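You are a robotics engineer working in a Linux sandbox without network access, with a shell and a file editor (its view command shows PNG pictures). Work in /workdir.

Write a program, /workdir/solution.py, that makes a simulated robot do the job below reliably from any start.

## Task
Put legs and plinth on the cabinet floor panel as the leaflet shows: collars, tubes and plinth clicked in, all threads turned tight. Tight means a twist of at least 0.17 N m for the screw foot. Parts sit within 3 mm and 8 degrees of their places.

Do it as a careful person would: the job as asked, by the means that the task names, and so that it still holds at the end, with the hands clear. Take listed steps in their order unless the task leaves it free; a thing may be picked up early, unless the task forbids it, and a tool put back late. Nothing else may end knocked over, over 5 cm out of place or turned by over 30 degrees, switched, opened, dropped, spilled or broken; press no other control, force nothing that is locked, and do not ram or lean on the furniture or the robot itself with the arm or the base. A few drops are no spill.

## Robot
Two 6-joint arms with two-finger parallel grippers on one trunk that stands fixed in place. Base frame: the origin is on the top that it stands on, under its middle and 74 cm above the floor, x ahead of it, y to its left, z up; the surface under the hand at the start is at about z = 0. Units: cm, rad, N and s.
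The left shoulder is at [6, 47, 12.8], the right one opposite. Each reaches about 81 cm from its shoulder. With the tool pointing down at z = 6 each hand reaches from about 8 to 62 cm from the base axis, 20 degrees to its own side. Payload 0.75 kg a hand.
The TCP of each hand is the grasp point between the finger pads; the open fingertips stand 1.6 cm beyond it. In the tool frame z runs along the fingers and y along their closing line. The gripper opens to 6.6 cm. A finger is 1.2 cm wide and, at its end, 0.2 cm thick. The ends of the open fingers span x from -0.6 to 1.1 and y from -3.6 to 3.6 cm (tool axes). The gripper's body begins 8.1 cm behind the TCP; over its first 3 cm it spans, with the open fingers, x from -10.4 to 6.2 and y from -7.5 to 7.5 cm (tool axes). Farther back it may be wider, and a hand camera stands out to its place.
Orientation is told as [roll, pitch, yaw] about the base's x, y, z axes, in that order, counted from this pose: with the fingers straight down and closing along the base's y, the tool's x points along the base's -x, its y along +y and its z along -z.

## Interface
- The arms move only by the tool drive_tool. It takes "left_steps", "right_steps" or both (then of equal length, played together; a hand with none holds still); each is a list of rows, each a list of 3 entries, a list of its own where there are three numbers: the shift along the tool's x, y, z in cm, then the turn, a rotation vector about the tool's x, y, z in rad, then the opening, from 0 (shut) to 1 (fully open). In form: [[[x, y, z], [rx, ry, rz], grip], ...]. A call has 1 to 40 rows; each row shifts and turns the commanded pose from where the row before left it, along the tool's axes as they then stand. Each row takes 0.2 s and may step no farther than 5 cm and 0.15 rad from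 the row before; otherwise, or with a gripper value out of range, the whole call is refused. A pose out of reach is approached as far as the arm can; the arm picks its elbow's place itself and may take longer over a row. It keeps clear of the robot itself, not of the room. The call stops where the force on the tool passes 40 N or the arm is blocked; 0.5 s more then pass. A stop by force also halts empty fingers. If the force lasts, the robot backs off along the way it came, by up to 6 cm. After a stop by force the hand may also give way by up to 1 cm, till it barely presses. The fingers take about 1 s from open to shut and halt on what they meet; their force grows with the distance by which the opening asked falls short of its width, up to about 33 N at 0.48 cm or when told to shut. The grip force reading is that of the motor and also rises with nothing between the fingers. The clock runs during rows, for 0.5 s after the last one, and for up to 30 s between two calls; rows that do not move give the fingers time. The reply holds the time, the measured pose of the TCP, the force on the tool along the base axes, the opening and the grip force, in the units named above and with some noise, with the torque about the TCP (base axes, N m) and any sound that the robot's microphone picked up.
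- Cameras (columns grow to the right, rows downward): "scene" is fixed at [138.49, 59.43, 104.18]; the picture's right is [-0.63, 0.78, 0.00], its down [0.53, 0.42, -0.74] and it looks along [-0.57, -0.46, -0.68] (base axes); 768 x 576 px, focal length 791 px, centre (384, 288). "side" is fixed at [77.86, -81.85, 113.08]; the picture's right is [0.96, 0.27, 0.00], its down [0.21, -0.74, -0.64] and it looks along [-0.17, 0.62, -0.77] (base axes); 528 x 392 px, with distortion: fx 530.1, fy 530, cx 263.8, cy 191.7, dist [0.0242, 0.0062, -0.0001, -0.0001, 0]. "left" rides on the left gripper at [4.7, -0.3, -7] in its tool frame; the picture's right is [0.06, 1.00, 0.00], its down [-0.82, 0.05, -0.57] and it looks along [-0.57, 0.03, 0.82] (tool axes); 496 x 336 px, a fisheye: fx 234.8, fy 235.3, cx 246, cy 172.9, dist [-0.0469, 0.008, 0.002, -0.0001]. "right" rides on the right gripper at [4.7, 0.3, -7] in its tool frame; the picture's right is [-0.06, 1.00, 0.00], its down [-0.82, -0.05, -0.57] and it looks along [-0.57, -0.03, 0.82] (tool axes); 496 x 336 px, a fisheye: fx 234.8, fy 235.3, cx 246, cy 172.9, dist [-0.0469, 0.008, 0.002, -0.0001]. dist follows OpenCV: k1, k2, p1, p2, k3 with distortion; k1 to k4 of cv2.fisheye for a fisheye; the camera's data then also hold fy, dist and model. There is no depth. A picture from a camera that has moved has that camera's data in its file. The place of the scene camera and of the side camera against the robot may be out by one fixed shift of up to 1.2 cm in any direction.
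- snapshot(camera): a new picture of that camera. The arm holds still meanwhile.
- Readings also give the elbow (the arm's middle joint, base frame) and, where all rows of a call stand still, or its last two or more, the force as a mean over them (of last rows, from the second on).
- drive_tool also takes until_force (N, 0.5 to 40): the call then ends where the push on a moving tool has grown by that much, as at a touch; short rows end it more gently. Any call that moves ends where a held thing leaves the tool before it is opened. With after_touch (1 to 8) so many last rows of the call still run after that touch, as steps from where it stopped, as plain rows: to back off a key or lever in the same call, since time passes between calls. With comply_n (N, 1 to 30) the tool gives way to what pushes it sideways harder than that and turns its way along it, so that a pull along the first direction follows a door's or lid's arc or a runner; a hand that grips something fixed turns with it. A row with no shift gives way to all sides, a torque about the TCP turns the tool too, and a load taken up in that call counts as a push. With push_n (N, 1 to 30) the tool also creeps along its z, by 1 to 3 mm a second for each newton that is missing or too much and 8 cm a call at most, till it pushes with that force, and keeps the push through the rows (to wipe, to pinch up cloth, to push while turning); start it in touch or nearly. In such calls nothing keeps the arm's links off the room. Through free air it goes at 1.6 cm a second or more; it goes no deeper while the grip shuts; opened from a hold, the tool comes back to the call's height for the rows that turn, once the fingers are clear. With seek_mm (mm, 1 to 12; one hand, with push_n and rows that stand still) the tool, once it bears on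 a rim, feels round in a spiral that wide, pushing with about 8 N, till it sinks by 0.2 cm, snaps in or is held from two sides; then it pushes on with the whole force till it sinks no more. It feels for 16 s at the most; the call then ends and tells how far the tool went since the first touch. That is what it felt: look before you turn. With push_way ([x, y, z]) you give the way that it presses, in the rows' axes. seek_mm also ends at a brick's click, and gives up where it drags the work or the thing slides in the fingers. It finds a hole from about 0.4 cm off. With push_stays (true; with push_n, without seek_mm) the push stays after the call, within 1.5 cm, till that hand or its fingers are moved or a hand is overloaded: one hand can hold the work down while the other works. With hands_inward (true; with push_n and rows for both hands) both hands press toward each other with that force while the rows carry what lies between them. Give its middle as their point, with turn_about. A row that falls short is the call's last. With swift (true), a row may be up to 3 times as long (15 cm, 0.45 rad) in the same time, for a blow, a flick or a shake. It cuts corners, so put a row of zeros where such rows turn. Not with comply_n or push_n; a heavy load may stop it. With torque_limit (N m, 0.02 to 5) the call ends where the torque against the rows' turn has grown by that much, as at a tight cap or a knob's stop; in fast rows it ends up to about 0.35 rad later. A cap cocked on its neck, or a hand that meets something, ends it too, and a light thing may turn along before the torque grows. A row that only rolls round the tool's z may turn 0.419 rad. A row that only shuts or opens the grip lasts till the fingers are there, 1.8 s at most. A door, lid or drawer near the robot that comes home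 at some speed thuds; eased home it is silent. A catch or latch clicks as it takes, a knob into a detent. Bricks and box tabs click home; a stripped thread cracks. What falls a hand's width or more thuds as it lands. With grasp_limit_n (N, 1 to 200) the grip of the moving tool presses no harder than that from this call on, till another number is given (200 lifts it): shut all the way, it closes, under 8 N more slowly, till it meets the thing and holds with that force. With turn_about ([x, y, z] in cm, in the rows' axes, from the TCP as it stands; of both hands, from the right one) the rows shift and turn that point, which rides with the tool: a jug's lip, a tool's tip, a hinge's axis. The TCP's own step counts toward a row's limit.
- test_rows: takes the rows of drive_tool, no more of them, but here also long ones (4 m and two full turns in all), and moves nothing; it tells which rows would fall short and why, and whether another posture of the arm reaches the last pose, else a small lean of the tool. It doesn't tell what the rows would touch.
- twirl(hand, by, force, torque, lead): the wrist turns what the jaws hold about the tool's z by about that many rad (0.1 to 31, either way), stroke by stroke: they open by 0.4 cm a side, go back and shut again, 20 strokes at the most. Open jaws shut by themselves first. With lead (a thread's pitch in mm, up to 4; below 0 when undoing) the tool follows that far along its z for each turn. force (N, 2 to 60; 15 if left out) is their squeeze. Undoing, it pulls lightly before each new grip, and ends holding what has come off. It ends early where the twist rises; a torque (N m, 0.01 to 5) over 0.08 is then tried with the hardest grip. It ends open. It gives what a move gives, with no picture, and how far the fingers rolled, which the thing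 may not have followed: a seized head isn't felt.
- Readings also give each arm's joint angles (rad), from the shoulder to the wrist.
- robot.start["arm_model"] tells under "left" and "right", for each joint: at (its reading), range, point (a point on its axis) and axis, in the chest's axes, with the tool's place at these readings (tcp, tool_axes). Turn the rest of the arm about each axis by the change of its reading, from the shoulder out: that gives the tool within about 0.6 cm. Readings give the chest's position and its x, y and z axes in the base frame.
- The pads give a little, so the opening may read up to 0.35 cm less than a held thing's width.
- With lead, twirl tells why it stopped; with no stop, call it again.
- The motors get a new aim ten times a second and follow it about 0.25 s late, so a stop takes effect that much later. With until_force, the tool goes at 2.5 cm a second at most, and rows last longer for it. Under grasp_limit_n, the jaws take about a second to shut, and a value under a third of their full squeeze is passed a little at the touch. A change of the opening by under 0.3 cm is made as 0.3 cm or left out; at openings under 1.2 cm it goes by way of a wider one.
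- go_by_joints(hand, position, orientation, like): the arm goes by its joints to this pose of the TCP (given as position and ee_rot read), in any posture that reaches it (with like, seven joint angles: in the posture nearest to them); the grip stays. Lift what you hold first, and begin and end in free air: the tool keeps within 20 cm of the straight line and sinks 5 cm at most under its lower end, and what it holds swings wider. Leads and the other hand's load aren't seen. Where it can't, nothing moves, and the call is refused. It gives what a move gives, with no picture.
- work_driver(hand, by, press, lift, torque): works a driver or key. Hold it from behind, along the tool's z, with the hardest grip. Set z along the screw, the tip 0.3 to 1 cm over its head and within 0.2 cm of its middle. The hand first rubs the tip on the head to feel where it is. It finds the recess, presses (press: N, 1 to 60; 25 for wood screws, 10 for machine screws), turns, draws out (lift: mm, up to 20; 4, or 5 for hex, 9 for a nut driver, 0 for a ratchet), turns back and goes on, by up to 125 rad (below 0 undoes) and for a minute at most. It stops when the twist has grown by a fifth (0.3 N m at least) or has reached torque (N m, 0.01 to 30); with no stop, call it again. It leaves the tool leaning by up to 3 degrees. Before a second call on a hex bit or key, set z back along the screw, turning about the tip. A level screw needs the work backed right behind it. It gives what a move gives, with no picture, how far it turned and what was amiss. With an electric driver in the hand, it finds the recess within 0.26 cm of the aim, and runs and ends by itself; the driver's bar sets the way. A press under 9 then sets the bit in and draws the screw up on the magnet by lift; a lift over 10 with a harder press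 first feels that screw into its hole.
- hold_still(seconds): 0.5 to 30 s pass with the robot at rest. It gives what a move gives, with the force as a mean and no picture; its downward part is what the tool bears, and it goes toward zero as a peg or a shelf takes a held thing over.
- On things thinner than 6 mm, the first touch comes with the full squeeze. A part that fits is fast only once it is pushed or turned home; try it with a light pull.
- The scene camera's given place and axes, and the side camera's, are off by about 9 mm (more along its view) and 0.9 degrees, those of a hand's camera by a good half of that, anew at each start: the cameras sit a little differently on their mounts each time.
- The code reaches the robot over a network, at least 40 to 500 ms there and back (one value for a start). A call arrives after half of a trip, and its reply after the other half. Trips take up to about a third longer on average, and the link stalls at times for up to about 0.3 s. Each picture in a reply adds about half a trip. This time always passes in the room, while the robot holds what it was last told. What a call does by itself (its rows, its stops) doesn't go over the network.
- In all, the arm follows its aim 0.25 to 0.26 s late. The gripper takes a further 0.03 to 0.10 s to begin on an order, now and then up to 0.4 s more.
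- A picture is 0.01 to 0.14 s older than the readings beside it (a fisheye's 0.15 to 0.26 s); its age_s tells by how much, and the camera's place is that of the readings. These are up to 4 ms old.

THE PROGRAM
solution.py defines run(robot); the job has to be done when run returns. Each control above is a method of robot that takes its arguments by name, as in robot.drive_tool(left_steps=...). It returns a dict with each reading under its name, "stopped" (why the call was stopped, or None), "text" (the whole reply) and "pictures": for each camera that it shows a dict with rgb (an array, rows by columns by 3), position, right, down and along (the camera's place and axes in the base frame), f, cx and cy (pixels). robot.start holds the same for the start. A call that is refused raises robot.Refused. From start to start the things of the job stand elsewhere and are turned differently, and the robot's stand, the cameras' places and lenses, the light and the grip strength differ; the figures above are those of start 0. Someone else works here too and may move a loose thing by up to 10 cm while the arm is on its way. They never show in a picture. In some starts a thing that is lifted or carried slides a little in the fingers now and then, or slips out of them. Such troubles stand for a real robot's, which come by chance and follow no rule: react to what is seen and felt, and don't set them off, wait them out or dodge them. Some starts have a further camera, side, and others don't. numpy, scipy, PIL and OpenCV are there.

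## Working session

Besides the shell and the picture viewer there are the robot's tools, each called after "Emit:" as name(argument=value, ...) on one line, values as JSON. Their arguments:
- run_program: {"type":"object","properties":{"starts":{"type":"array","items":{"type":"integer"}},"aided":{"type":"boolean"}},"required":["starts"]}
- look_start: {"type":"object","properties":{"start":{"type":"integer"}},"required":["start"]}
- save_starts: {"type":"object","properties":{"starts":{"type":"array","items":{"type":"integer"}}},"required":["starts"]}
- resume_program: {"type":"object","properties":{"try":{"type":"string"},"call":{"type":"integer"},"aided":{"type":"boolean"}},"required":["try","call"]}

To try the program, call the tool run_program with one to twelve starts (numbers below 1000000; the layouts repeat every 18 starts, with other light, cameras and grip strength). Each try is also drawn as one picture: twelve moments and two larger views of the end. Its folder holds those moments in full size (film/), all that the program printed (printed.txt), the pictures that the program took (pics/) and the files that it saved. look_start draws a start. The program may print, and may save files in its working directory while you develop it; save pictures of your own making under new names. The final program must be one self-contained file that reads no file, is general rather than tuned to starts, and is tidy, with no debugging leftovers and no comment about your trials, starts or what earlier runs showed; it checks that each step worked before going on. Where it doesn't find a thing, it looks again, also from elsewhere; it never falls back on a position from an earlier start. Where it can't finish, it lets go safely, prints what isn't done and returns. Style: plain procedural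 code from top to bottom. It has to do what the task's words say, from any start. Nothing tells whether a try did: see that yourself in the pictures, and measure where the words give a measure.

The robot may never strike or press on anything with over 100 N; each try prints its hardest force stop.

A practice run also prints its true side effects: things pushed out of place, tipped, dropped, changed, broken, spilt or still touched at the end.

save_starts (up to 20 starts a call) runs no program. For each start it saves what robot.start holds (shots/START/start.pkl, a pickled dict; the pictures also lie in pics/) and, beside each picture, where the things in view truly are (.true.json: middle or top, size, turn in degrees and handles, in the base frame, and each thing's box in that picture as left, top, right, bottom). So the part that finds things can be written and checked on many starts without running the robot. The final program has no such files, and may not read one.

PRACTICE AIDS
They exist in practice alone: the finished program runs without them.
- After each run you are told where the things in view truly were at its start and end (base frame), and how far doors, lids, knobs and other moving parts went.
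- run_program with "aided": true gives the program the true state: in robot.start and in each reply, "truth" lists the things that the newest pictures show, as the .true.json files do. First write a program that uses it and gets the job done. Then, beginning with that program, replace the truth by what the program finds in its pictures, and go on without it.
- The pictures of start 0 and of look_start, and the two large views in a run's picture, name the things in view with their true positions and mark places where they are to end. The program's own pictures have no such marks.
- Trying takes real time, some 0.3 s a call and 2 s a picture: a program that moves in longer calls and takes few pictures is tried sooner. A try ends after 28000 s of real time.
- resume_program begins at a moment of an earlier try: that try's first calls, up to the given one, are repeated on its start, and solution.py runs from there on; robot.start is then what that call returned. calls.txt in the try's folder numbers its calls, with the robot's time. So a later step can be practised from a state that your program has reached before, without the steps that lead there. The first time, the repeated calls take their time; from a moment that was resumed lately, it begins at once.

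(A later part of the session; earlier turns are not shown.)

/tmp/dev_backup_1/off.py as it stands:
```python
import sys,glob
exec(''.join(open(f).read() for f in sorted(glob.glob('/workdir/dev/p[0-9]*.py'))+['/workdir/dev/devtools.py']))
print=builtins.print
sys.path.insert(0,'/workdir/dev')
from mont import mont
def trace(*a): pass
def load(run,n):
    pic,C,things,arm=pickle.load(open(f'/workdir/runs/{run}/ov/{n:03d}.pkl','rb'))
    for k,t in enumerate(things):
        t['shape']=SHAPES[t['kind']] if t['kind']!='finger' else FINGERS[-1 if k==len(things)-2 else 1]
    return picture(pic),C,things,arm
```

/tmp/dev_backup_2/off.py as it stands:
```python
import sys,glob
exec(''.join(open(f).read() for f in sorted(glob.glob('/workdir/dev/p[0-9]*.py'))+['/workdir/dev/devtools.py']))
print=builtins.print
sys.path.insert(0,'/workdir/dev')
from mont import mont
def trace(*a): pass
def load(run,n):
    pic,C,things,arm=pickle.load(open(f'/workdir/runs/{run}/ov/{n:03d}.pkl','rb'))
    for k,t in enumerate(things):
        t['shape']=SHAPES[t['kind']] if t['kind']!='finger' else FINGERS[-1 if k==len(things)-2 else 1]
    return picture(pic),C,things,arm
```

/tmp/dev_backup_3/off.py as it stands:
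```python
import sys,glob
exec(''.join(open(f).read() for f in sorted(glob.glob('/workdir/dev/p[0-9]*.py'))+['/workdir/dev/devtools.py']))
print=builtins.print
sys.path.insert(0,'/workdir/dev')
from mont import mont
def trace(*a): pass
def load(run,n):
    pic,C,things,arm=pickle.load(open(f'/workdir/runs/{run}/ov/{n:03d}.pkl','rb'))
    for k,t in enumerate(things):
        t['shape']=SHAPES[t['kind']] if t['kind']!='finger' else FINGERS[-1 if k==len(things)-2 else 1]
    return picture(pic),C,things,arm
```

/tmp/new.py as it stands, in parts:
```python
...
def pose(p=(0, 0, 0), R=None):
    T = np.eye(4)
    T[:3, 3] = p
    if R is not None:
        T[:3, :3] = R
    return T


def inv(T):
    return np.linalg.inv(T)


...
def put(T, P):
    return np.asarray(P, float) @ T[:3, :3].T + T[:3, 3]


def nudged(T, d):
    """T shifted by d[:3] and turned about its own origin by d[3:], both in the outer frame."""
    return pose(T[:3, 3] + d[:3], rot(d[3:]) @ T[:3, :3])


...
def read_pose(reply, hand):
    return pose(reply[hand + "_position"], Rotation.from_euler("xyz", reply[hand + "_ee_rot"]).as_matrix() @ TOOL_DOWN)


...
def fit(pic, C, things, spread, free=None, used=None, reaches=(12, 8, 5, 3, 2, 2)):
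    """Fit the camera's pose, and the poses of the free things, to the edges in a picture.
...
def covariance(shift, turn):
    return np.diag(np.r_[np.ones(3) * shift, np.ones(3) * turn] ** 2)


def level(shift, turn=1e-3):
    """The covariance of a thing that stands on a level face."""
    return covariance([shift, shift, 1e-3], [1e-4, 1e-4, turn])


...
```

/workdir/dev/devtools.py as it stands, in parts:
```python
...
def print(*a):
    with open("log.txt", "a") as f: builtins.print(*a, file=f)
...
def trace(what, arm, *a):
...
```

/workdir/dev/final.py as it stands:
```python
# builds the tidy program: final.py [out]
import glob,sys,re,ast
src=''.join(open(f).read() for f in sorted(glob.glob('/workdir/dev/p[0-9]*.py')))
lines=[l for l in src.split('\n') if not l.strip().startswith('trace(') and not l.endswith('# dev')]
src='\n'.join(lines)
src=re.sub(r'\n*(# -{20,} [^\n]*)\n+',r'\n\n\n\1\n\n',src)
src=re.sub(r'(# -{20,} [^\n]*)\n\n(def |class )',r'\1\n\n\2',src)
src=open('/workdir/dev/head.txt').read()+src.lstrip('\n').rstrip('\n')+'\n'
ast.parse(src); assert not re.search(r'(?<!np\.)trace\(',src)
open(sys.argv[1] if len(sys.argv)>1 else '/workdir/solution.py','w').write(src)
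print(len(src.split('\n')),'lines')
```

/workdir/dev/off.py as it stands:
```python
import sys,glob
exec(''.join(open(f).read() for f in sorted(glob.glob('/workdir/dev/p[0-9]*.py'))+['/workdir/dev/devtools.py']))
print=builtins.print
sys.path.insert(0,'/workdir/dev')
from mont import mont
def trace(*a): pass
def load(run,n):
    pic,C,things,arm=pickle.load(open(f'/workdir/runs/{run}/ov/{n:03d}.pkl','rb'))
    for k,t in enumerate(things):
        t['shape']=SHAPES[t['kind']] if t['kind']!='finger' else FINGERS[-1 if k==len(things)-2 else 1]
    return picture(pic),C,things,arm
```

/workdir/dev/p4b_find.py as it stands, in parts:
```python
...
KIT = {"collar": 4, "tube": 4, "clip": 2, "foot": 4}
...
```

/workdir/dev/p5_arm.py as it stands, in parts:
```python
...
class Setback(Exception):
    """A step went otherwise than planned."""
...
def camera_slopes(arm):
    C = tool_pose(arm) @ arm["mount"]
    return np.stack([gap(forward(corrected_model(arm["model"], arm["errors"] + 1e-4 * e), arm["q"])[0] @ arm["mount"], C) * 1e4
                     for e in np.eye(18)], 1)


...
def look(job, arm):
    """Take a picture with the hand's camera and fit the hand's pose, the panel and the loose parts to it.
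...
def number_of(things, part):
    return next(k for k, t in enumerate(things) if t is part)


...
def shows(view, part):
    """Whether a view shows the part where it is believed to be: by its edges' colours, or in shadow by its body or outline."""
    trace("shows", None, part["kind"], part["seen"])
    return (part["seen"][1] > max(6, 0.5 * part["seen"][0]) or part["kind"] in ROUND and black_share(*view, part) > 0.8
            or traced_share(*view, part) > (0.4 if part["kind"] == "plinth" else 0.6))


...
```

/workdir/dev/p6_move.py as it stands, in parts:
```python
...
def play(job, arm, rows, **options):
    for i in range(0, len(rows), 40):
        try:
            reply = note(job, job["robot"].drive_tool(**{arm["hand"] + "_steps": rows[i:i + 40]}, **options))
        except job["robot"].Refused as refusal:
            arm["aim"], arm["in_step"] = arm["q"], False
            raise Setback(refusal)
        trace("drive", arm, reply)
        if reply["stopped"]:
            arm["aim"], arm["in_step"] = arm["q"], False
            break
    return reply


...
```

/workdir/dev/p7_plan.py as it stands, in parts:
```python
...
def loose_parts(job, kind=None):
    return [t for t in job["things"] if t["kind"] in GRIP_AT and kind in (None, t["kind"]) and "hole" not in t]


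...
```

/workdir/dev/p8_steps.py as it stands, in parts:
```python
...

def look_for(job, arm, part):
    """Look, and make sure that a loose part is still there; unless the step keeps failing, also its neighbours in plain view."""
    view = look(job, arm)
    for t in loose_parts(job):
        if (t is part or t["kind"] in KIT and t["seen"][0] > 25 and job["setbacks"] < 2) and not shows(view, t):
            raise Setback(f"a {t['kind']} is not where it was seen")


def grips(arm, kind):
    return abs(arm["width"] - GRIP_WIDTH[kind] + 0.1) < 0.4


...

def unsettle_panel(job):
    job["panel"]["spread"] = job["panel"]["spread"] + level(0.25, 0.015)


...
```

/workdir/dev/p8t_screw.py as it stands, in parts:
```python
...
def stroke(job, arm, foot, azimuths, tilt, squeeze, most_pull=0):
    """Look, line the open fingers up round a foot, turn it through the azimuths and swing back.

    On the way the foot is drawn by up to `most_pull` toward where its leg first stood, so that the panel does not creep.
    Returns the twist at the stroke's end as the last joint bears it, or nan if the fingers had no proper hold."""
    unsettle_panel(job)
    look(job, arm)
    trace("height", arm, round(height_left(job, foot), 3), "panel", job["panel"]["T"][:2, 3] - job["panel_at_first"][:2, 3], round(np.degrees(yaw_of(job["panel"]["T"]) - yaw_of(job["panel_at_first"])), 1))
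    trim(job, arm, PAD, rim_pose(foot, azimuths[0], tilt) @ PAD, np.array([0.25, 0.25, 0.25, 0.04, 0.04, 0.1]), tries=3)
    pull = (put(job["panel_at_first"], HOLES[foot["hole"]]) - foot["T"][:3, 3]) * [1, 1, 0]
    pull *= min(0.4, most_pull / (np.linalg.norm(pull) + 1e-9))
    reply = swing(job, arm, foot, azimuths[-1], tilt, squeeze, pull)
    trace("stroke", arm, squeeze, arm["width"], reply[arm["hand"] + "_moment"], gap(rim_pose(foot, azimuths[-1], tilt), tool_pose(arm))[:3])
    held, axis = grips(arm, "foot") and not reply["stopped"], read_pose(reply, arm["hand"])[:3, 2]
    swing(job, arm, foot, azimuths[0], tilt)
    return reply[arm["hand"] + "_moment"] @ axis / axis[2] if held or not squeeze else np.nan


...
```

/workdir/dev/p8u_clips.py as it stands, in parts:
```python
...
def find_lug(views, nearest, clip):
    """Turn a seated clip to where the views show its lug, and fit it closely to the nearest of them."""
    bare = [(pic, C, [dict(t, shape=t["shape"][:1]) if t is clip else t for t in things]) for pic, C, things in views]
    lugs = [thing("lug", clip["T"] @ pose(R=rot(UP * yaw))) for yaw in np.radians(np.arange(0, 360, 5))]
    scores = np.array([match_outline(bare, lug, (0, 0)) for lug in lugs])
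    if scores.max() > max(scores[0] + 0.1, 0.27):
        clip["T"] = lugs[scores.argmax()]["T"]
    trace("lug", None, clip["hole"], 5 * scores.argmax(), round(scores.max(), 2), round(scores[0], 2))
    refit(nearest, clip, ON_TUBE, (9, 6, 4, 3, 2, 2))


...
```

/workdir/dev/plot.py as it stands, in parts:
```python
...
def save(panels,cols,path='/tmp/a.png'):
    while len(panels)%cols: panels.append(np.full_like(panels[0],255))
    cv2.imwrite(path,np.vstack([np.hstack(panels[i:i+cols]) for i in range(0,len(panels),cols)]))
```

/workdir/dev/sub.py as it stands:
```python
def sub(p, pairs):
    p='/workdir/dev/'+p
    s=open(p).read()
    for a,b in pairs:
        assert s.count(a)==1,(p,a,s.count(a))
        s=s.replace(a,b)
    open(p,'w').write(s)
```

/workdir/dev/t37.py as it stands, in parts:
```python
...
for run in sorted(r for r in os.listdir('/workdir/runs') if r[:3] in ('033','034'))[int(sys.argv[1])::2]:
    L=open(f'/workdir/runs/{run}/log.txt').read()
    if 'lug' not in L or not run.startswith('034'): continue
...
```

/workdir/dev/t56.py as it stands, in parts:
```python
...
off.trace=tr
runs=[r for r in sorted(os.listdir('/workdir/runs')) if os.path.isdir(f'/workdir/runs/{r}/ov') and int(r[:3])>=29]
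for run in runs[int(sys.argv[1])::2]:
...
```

View /tmp/v.png

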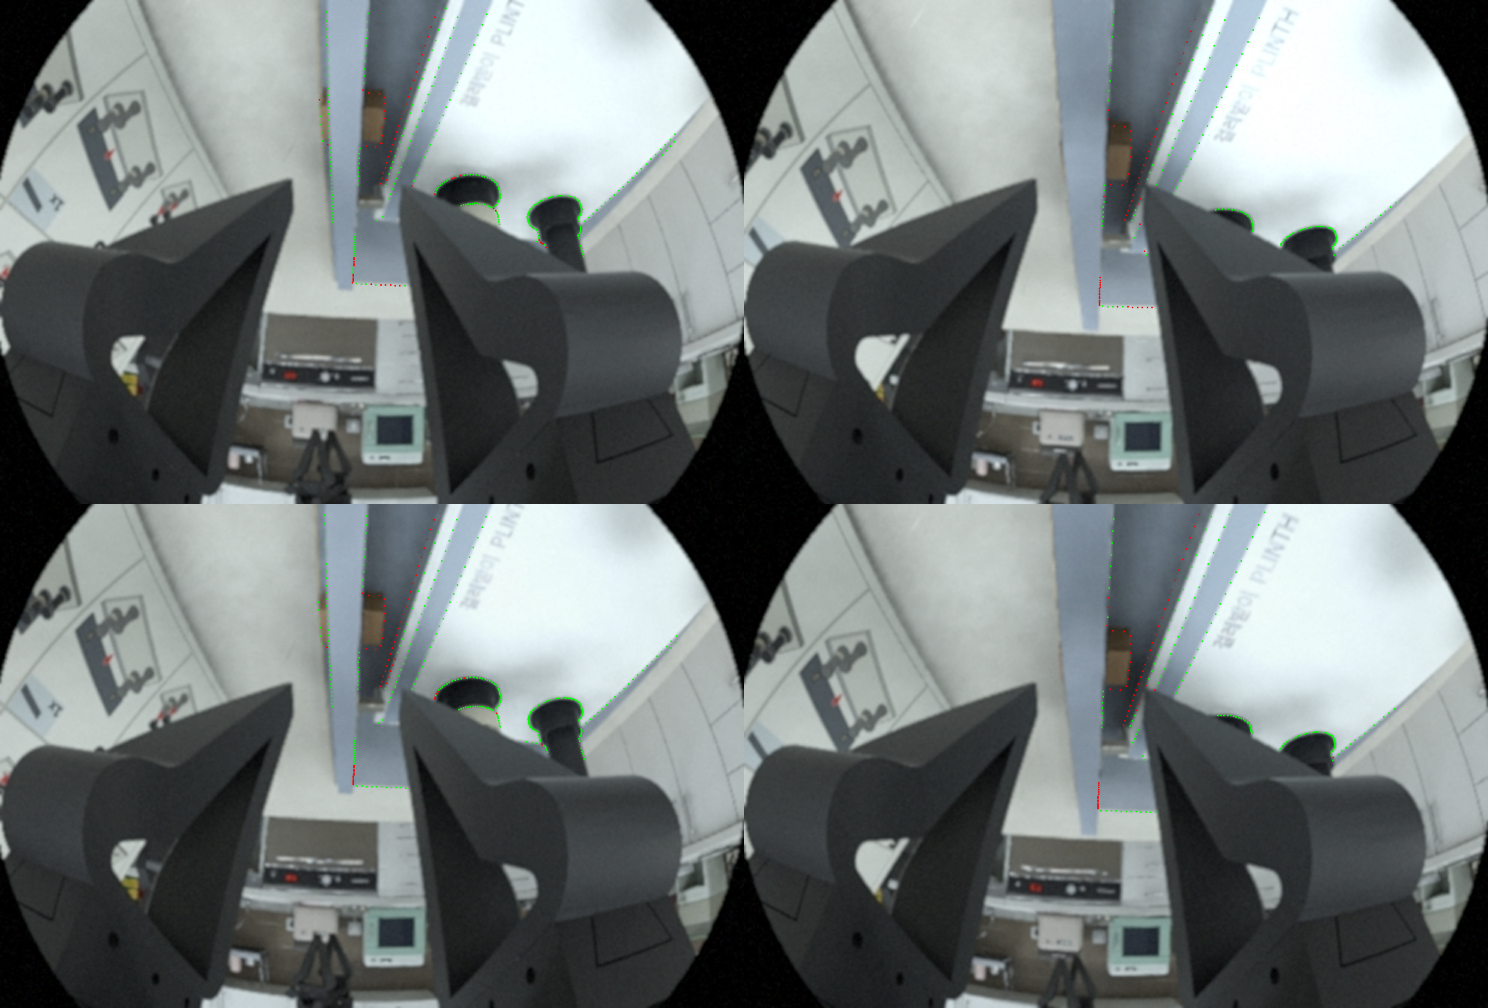

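```bash
cd /workdir; for f in runs/03[0-9]*/log.txt runs/04*/log.txt; do python3 - "$f" <<'E'
import sys,re
L=open(sys.argv[1]).read().split('\n')
for i,l in enumerate(L):
    if l.startswith('  drive') and i+1<len(L) and L[i+1].startswith('  stroke') and not re.search(r'w [\d.]+  \[',l):
        print(sys.argv[1].split('/')[1],l[:200]); print('     ',*[x[9:].split('[')[0]+'['+x.split('[')[-1] for x in L[i+1:i+40] if x.startswith('  stroke')][:5])
E
done 2>&1 | head -60
```

```text
(no output)
```

```bash
cd /workdir/dev; cat > t61.py <<'E'
# every stroke look of the dev runs: the foot's place in the camera with the usual and with the wider spread
from off import *
import off,copy
out=[]
runs=[r for r in sorted(os.listdir('/workdir/runs')) if os.path.isdir(f'/workdir/runs/{r}/ov') and int(r[:3])>=36]
for run in runs[int(sys.argv[1])::2]:
    L=open(f'/workdir/runs/{run}/log.txt').read().split('\n')
    ns=[int(L[i-1].split('#')[1].split()[0]) for i,l in enumerate(L) if l.startswith('  height') and L[i-1].startswith('  look')]
    for n in ns[::3]:
        pic,C,things,arm=load(run,n); foot=min((t for t in things if t['kind']=='foot'),key=lambda t:np.linalg.norm(t['T'][:3,3]-C[:3,3])); k=number_of(things,foot)
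        ref=put(inv(C),foot['T'][:3,3]); H=camera_slopes(arm); spread=H@arm['doubt']@H.T+covariance(.03,.0015); row=[]
        rnd=np.random.default_rng(n)
        for size in (.15,.8):
            d=rnd.normal(size=2); d*=size/np.linalg.norm(d); yaw=rnd.normal()*size*.025
            for s in (.25,1):
                th=[dict(t) for t in things]; o=foot['T'][:3,3]; M=nudged(pose(o),np.r_[d,0,0,0,yaw])@pose(-o)
                for t in th:
                    if t['kind']=='panel' or 'hole' in t: t['T']=M@t['T']
                used=list(range(len(th)-2))
                C2=fit(pic,C,th,spread,{0:level(s,.06*s)},used,(8,5,3,2,2))[0]
                row.append(np.linalg.norm(put(inv(C2),th[k]['T'][:3,3])-ref))
        out.append(row+[foot['hole']])
np.save(f'/tmp/st{sys.argv[1]}.npy',out)
E
time (OMP_NUM_THREADS=1 timeout 500 python3 t61.py 0 & OMP_NUM_THREADS=1 timeout 500 python3 t61.py 1; wait); python3 -c "
import numpy as np
a=np.vstack([np.load('/tmp/st0.npy'),np.load('/tmp/st1.npy')]); print(len(a)); print(np.percentile(a[:,:4],[50,90,99,100],axis=0).round(3))"
```

```text
125
[[0.006 0.006 0.011 0.006]
 [0.014 0.014 0.651 0.054]
 [0.036 0.037 0.928 0.993]
 [0.1   0.099 0.978 1.248]]
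real	1m23.936s
user	2m36.214s
sys	0m2.322s
```

```bash
cd /workdir/dev; python3 - <<'E'
from sub import sub
sub('p8_steps.py',[('''def unsettle_panel(job):
    job["panel"]["spread"] = job["panel"]["spread"] + level(0.25, 0.015)
''','''def unsettle_panel(job, shift=0.25):
    job["panel"]["spread"] = job["panel"]["spread"] + level(shift, 0.06 * shift)
'''),
('''def look_for(job, arm, part):
    """Look, and make sure that a loose part is still there; unless the step keeps failing, also its neighbours in plain view."""
    view = look(job, arm)
    for t in loose_parts(job):
        if (t is part or t["kind"] in KIT and t["seen"][0] > 25 and job["setbacks"] < 2) and not shows(view, t):
            raise Setback(f"a {t['kind']} is not where it was seen")
''','''def look_for(job, arm, part, close=False):
    """Look, and make sure that a loose part and its neighbours in plain view are still there.

    Once a step keeps failing, only the part itself counts, and not from close by, where little of it shows."""
    view = look(job, arm)
    for t in loose_parts(job):
        in_view = t is part or t["kind"] in KIT and t["seen"][0] > 25
        if (in_view if job["setbacks"] < 2 else t is part and not close) and not shows(view, t):
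            raise Setback(f"a {t['kind']} is not where it was seen")
'''),
('''    look_for(job, arm, part)
    over = above''','''    look_for(job, arm, part, close=True)
    over = above'''),
('''    look_for(job, arm, part)
    grasp, allowed''','''    look_for(job, arm, part, close=True)
    grasp, allowed''')])
sub('p8t_screw.py',[('''    unsettle_panel(job)
    look(job, arm)
    trace("height"''','''    unsettle_panel(job, 1.0)
    look(job, arm)
    trace("height"'''),
('''    held, axis = grips(arm, "foot") and not reply["stopped"], read_pose(reply, arm["hand"])[:3, 2]
''','''    if reply["stopped"]:
        raise Setback("a stroke round a foot was cut short")
    held, axis = grips(arm, "foot"), read_pose(reply, arm["hand"])[:3, 2]
''')])
sub('p8u_clips.py',[('max(scores[0] + 0.1, 0.27)','max(scores[0] + 0.1, 0.33)')])
E
grep -n "unsettle_panel" p*.py; sed -n '/^def withdraw/,/^def get_clear/p' p9_job.py; grep -h "^  drive" ../runs/0[34]*/log.txt | grep -v "w [0-9.]*  \[" | sed 's/.* w [0-9.]* //' | cut -c1-70 | sed 's/[0-9]\+/N/g' | sort | uniq -c | sort -rn | head
```

```text
p8_steps.py:164:def unsettle_panel(job, shift=0.25):
p8_steps.py:206:    unsettle_panel(job)
p8t_screw.py:63:    unsettle_panel(job, 1.0)
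p8t_screw.py:109:    unsettle_panel(job)
p8t_screw.py:125:        unsettle_panel(job)
p8u_clips.py:13:    unsettle_panel(job)
p8u_clips.py:53:    unsettle_panel(job)
def withdraw(job, arm):
    """Open the fingers if they are shut on something, and take the hand up and away."""
    if arm["held"] is not None:
        arm["held"].update(held=False, T=arm["carry"]["source"])
        arm["held"] = None
    if arm["grip"] == 0 and arm["width"] > 0.6:
        set_grip(job, arm, arm["width"] + 1.8)
    rise(job, arm, 17 - tool_pose(arm)[2, 3])
    park(job, arm)


def get_clear(job):
    107 stopped in row N (left hand): the force on the tool passed its limit a
      7 stopped in row N (right hand): the force on the tool passed its limit 
      4 stopped in row N (left hand): the held thing left the tool; the comman
      1 stopped in row N (right hand): the held thing left the tool; the comma
```

```bash
cd /workdir && cmp solution.py dev/solution_046.py && echo same && python3 dev/final.py && wc -l solution.py && awk 'length>130' solution.py | wc -l && diff dev/solution_046.py solution.py; python3 -m pyflakes solution.py 2>&1 | head
```

```text
same
2057 lines
2056 solution.py
0
1436,1437c1436,1439
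< def look_for(job, arm, part):
<     """Look, and make sure that a loose part is still there; unless the step keeps failing, also its neighbours in plain view."""
---
> def look_for(job, arm, part, close=False):
>     """Look, and make sure that a loose part and its neighbours in plain view are still there.
> 
>     Once a step keeps failing, only the part itself counts, and not from close by, where little of it shows."""
1440c1442,1443
<         if (t is part or t["kind"] in KIT and t["seen"][0] > 25 and job["setbacks"] < 2) and not shows(view, t):
---
>         in_view = t is part or t["kind"] in KIT and t["seen"][0] > 25
>         if (in_view if job["setbacks"] < 2 else t is part and not close) and not shows(view, t):
1462c1465
<     look_for(job, arm, part)
---
>     look_for(job, arm, part, close=True)
1466c1469
<     look_for(job, arm, part)
---
>     look_for(job, arm, part, close=True)
1551,1552c1554,1555
< def unsettle_panel(job):
<     job["panel"]["spread"] = job["panel"]["spread"] + level(0.25, 0.015)
---
> def unsettle_panel(job, shift=0.25):
>     job["panel"]["spread"] = job["panel"]["spread"] + level(shift, 0.06 * shift)
1763c1766
<     unsettle_panel(job)
---
>     unsettle_panel(job, 1.0)
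1769c1772,1774
<     held, axis = grips(arm, "foot") and not reply["stopped"], read_pose(reply, arm["hand"])[:3, 2]
---
>     if reply["stopped"]:
>         raise Setback("a stroke round a foot was cut short")
>     held, axis = grips(arm, "foot"), read_pose(reply, arm["hand"])[:3, 2]
1850c1855
<     if scores.max() > max(scores[0] + 0.1, 0.27):
---
>     if scores.max() > max(scores[0] + 0.1, 0.33):
python3.13: No module named pyflakes
```

```bash
cd /workdir && cp solution.py dev/solution_048.py && python3 -c "import ast;ast.parse(open('solution.py').read());print('ok')" && sed -n 1735,1830p solution.py
```

```text
ok
    if not options:
        raise Setback("no hand can turn a foot")
    return max(options, key=lambda o: o[0])[1:]


def rim_pose(foot, azimuth, tilt):
    return grasp_poses("foot", foot["T"], azimuth, tilt) @ pose(-RIM_GRIP)


def height_left(job, foot):
    """How far a foot is believed still to have to go down."""
    return foot["T"][2, 3] - seat(job, "foot", foot["hole"])[2, 3]


def swing(job, arm, foot, azimuth, tilt, squeeze=0, pull=np.zeros(3)):
    """Go round a foot to an azimuth, with open fingers or gripping it and moving it by `pull` on the way."""
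    along = tool_pose(arm)[:3, 1]
    way = wrap(yaw_of(foot["T"]) + azimuth + np.pi / 2 - np.arctan2(along[1], along[0]))
    qs = [arm["q"]]
    for f in np.linspace(0, 1, int(abs(way) / 0.135) + 2)[1:]:
        qs.append(solve(arm, shifted(rim_pose(foot, azimuth - (1 - f) * way, tilt), f * pull), qs[-1]))
    arm["grip"] = float(squeeze == 0)
    rows = rows_through(arm, [], 1) + rows_through(arm, leading_aims(arm, qs), 1, 1.3)
    return play(job, arm, rows, grasp_limit_n=squeeze or 200)


def stroke(job, arm, foot, azimuths, tilt, squeeze, most_pull=0):
    """Look, line the open fingers up round a foot, turn it through the azimuths and swing back.

    On the way the foot is drawn by up to `most_pull` toward where its leg first stood, so that the panel does not creep.
    Returns the twist at the stroke's end as the last joint bears it, or nan if the fingers had no proper hold."""
    unsettle_panel(job, 1.0)
    look(job, arm)
    trim(job, arm, PAD, rim_pose(foot, azimuths[0], tilt) @ PAD, np.array([0.25, 0.25, 0.25, 0.04, 0.04, 0.1]), tries=3)
    pull = (put(job["panel_at_first"], HOLES[foot["hole"]]) - foot["T"][:3, 3]) * [1, 1, 0]
    pull *= min(0.4, most_pull / (np.linalg.norm(pull) + 1e-9))
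    reply = swing(job, arm, foot, azimuths[-1], tilt, squeeze, pull)
    if reply["stopped"]:
        raise Setback("a stroke round a foot was cut short")
    held, axis = grips(arm, "foot"), read_pose(reply, arm["hand"])[:3, 2]
    swing(job, arm, foot, azimuths[0], tilt)
    return reply[arm["hand"] + "_moment"] @ axis / axis[2] if held or not squeeze else np.nan


def run_down(job, arm, foot, azimuths, tilt, squeeze):
    """Give a foot as many turns as its thread still takes, with a light squeeze that slips at the thread's end."""
    swing(job, arm, foot, azimuths[0], tilt)
    misses = 0
    while height_left(job, foot) > 1e-3:
        if np.isfinite(stroke(job, arm, foot, azimuths, tilt, squeeze, PULL)):
            foot["T"] = shifted(foot["T"], -UP * min(FALL * (azimuths[0] - azimuths[-1]), height_left(job, foot)))
        else:
            misses += 1
        if misses > 3:
            raise Setback("the fingers miss a foot's rim")


def tighten(job, arm, foot, azimuths, tilt):
    """Make strokes under which the fingers slip, till two have met enough twist beyond what the empty hand reads.

    Returns the lesser of those twists, or zero."""
    swing(job, arm, foot, azimuths[0], tilt)
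    idle, twists = np.mean([stroke(job, arm, foot, azimuths, tilt, 0) for _ in range(2)]), []
    for squeeze in TIGHT_SQUEEZES:
        twist = stroke(job, arm, foot, azimuths, tilt, squeeze) - idle
        if twist > TIGHT:
            twists.append(twist)
        if len(twists) == 2:
            return min(twists)
    return 0.0


def measure_foot(job, foot):
    """Measure with the fixed camera how high a foot stands in its tube."""
    unsettle_panel(job)
    refit(look_from_afar(job, "scene"), foot, covariance([0.03, 0.03, 0.6], 1e-3), (6, 4, 3, 2, 2))
    height = HOME["foot"] + np.clip(height_left(job, foot), 0, THREAD)
    foot["T"] = pose(seat(job, "foot", foot["hole"], height)[:3, 3], foot["T"][:3, :3])


def screw_down(job, foot):
    """Run a foot down its thread by long strokes, tighten it by short ones, and see that it is down. Returns the twist."""
    for squeeze in LIGHT_SQUEEZES:
        arm, tilt, azimuths = plan_strokes(job, foot)
        middle = len(azimuths) // 2
        make_way(job, arm)
        arm["grip"] = 1.0
        travel(job, arm, above(arm, rim_pose(foot, azimuths[middle], tilt), 3))
        unsettle_panel(job)
        look(job, arm)
        follow(job, arm, line_to(arm, rim_pose(foot, azimuths[middle], tilt)))
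        run_down(job, arm, foot, azimuths, tilt, squeeze)
        twist = tighten(job, arm, foot, azimuths[max(middle - 2, 0):middle + 3], tilt)
        lift_clear(job, arm)
        park(job, arm)
        measure_foot(job, foot)
```

```bash
cd /workdir && sed -n 1930,2056p solution.py
```

```text
        things = find_kit(snapshot(job, camera))
        if things:
            job["things"], (job["panel"], job["board"], job["plinth"]) = things, things
            job["panel"]["spread"], job["plinth"]["spread"] = level(0.2, 0.01), level(0.2, 0.005)
            job["panel_at_first"] = job["panel"]["T"]
            job["kept_clear"] = [{"kind": "leaflet", "T": job["board"]["T"], "shape": LEAFLET_ROOM}]
            job["scene"] = look_from_afar(job, "scene")[1]
            return
    raise Setback("the panel is not to be seen")


def look_over(job, arm, lookouts):
    """The views of a hand's camera from some places over its half of the board."""
    board, views = job["board"]["T"], []
    side = np.sign(put(inv(board), arm["model"]["points"][1])[1])
    make_way(job, arm)
    arm["grip"] = 1.0
    for place, tilt in lookouts:
        p = put(board, np.array(place) * [1, side, 1])
        travel(job, arm, above(arm, pose(p, approach(bearing(arm, p), tilt)), 0), 3)
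        try:
            views.append(look(job, arm))
        except Setback as trouble:
            print(f"Looking from elsewhere, as {trouble}.")
    park(job, arm)
    return views


def survey(job):
    """Find all loose parts afresh, from more and more places for as long as one is missing."""
    job["things"] = [t for t in job["things"] if t["kind"] not in KIT or "hole" in t]
    job["panel"]["spread"] = level(1.0, 0.04)
    views = []
    for lookouts in LOOKOUTS:
        look_from_afar(job, "scene")
        views += [view for arm in job["arms"].values() for view in look_over(job, arm, lookouts)]
        views += [look_from_afar(job, camera) for camera in fixed_cameras(job)[:1 if lookouts is LOOKOUTS[0] else None]]
        find_parts(job, views)
        if not any(missing(job, kind) for kind in KIT):
            del job["kept_clear"][1:]
            return


def put_down(job, arm):
    lift_clear(job, arm)
    find_panel_again(job)
    if arm["held"] is job["plinth"]:
        put_back_plinth(job, arm["carry"])
    else:
        set_down(job, plan_putting_down(job, arm["carry"]))


def withdraw(job, arm):
    """Open the fingers if they are shut on something, and take the hand up and away."""
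    if arm["held"] is not None:
        arm["held"].update(held=False, T=arm["carry"]["source"])
        arm["held"] = None
    if arm["grip"] == 0 and arm["width"] > 0.6:
        set_grip(job, arm, arm["width"] + 1.8)
    rise(job, arm, 17 - tool_pose(arm)[2, 3])
    park(job, arm)


def get_clear(job):
    """Put down what a hand still holds, and park both hands."""
    for arm in job["arms"].values():
        if arm["held"] is not None and "hole" not in arm["held"] and arm["width"] > 0.6:
            succeeds(put_down, job, arm)
        if not arm["parked"]:
            succeeds(withdraw, job, arm)


def name_of(kind, hole):
    return kind if kind == "plinth" else f"{kind} {hole + 1}"


def fit_leg_part(job, kind, hole):
    if part_in(job, kind, hole) is None:
        fit_part(job, kind, hole)
    elif kind == "foot":
        measure_foot(job, part_in(job, kind, hole))
    if kind == "foot":
        return f"is down and tight, at a twist of {screw_down(job, part_in(job, kind, hole)):.2f} N m or more"
    return "is on its tube" if kind == "clip" else "has clicked in"


def fit_plinth(job):
    if "hole" not in job["plinth"]:
        views = true_up_clips(job)
        find_again(views, [job["plinth"]], (0.45, 10.5), 0.02)
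        if job["setbacks"]:
            find_dropped_plinth(job, views)
        fit_part(job, "plinth", 0)
    if abs(askew(job, inspect_clips(job)[1])) > 0.14:
        raise Setback("a clip has turned away from the plinth")
    return "has clicked in"


def do_step(job, kind, hole):
    if job["setbacks"]:
        find_panel_again(job)
    if job["setbacks"] or not known_parts(job):
        survey(job)
    outcome = fit_plinth(job) if kind == "plinth" else fit_leg_part(job, kind, hole)
    print(f"The {name_of(kind, hole)} {outcome}.")


def assemble(job, to_do):
    """Work off the steps. After a setback, get clear, look at everything again and have another go."""
    locate_kit(job)
    measure_mounts(job)
    while to_do and job["setbacks"] < 5:
        if succeeds(do_step, job, *to_do[0]):
            del to_do[0]
            job["setbacks"] = 0
        else:
            get_clear(job)
            job["setbacks"] += 1


def run(robot):
    job = {"robot": robot, "snaps": 0, "setbacks": 0, "things": [], "kept_clear": [],
           "arms": {hand: new_arm(robot.start, hand) for hand in HANDS}}
    to_do = list(STEPS)
    succeeds(assemble, job, to_do)
    get_clear(job)
    print("Not done: " + ", ".join(name_of(*step) for step in to_do) + "." if to_do else "Legs and plinth are fitted.")
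```

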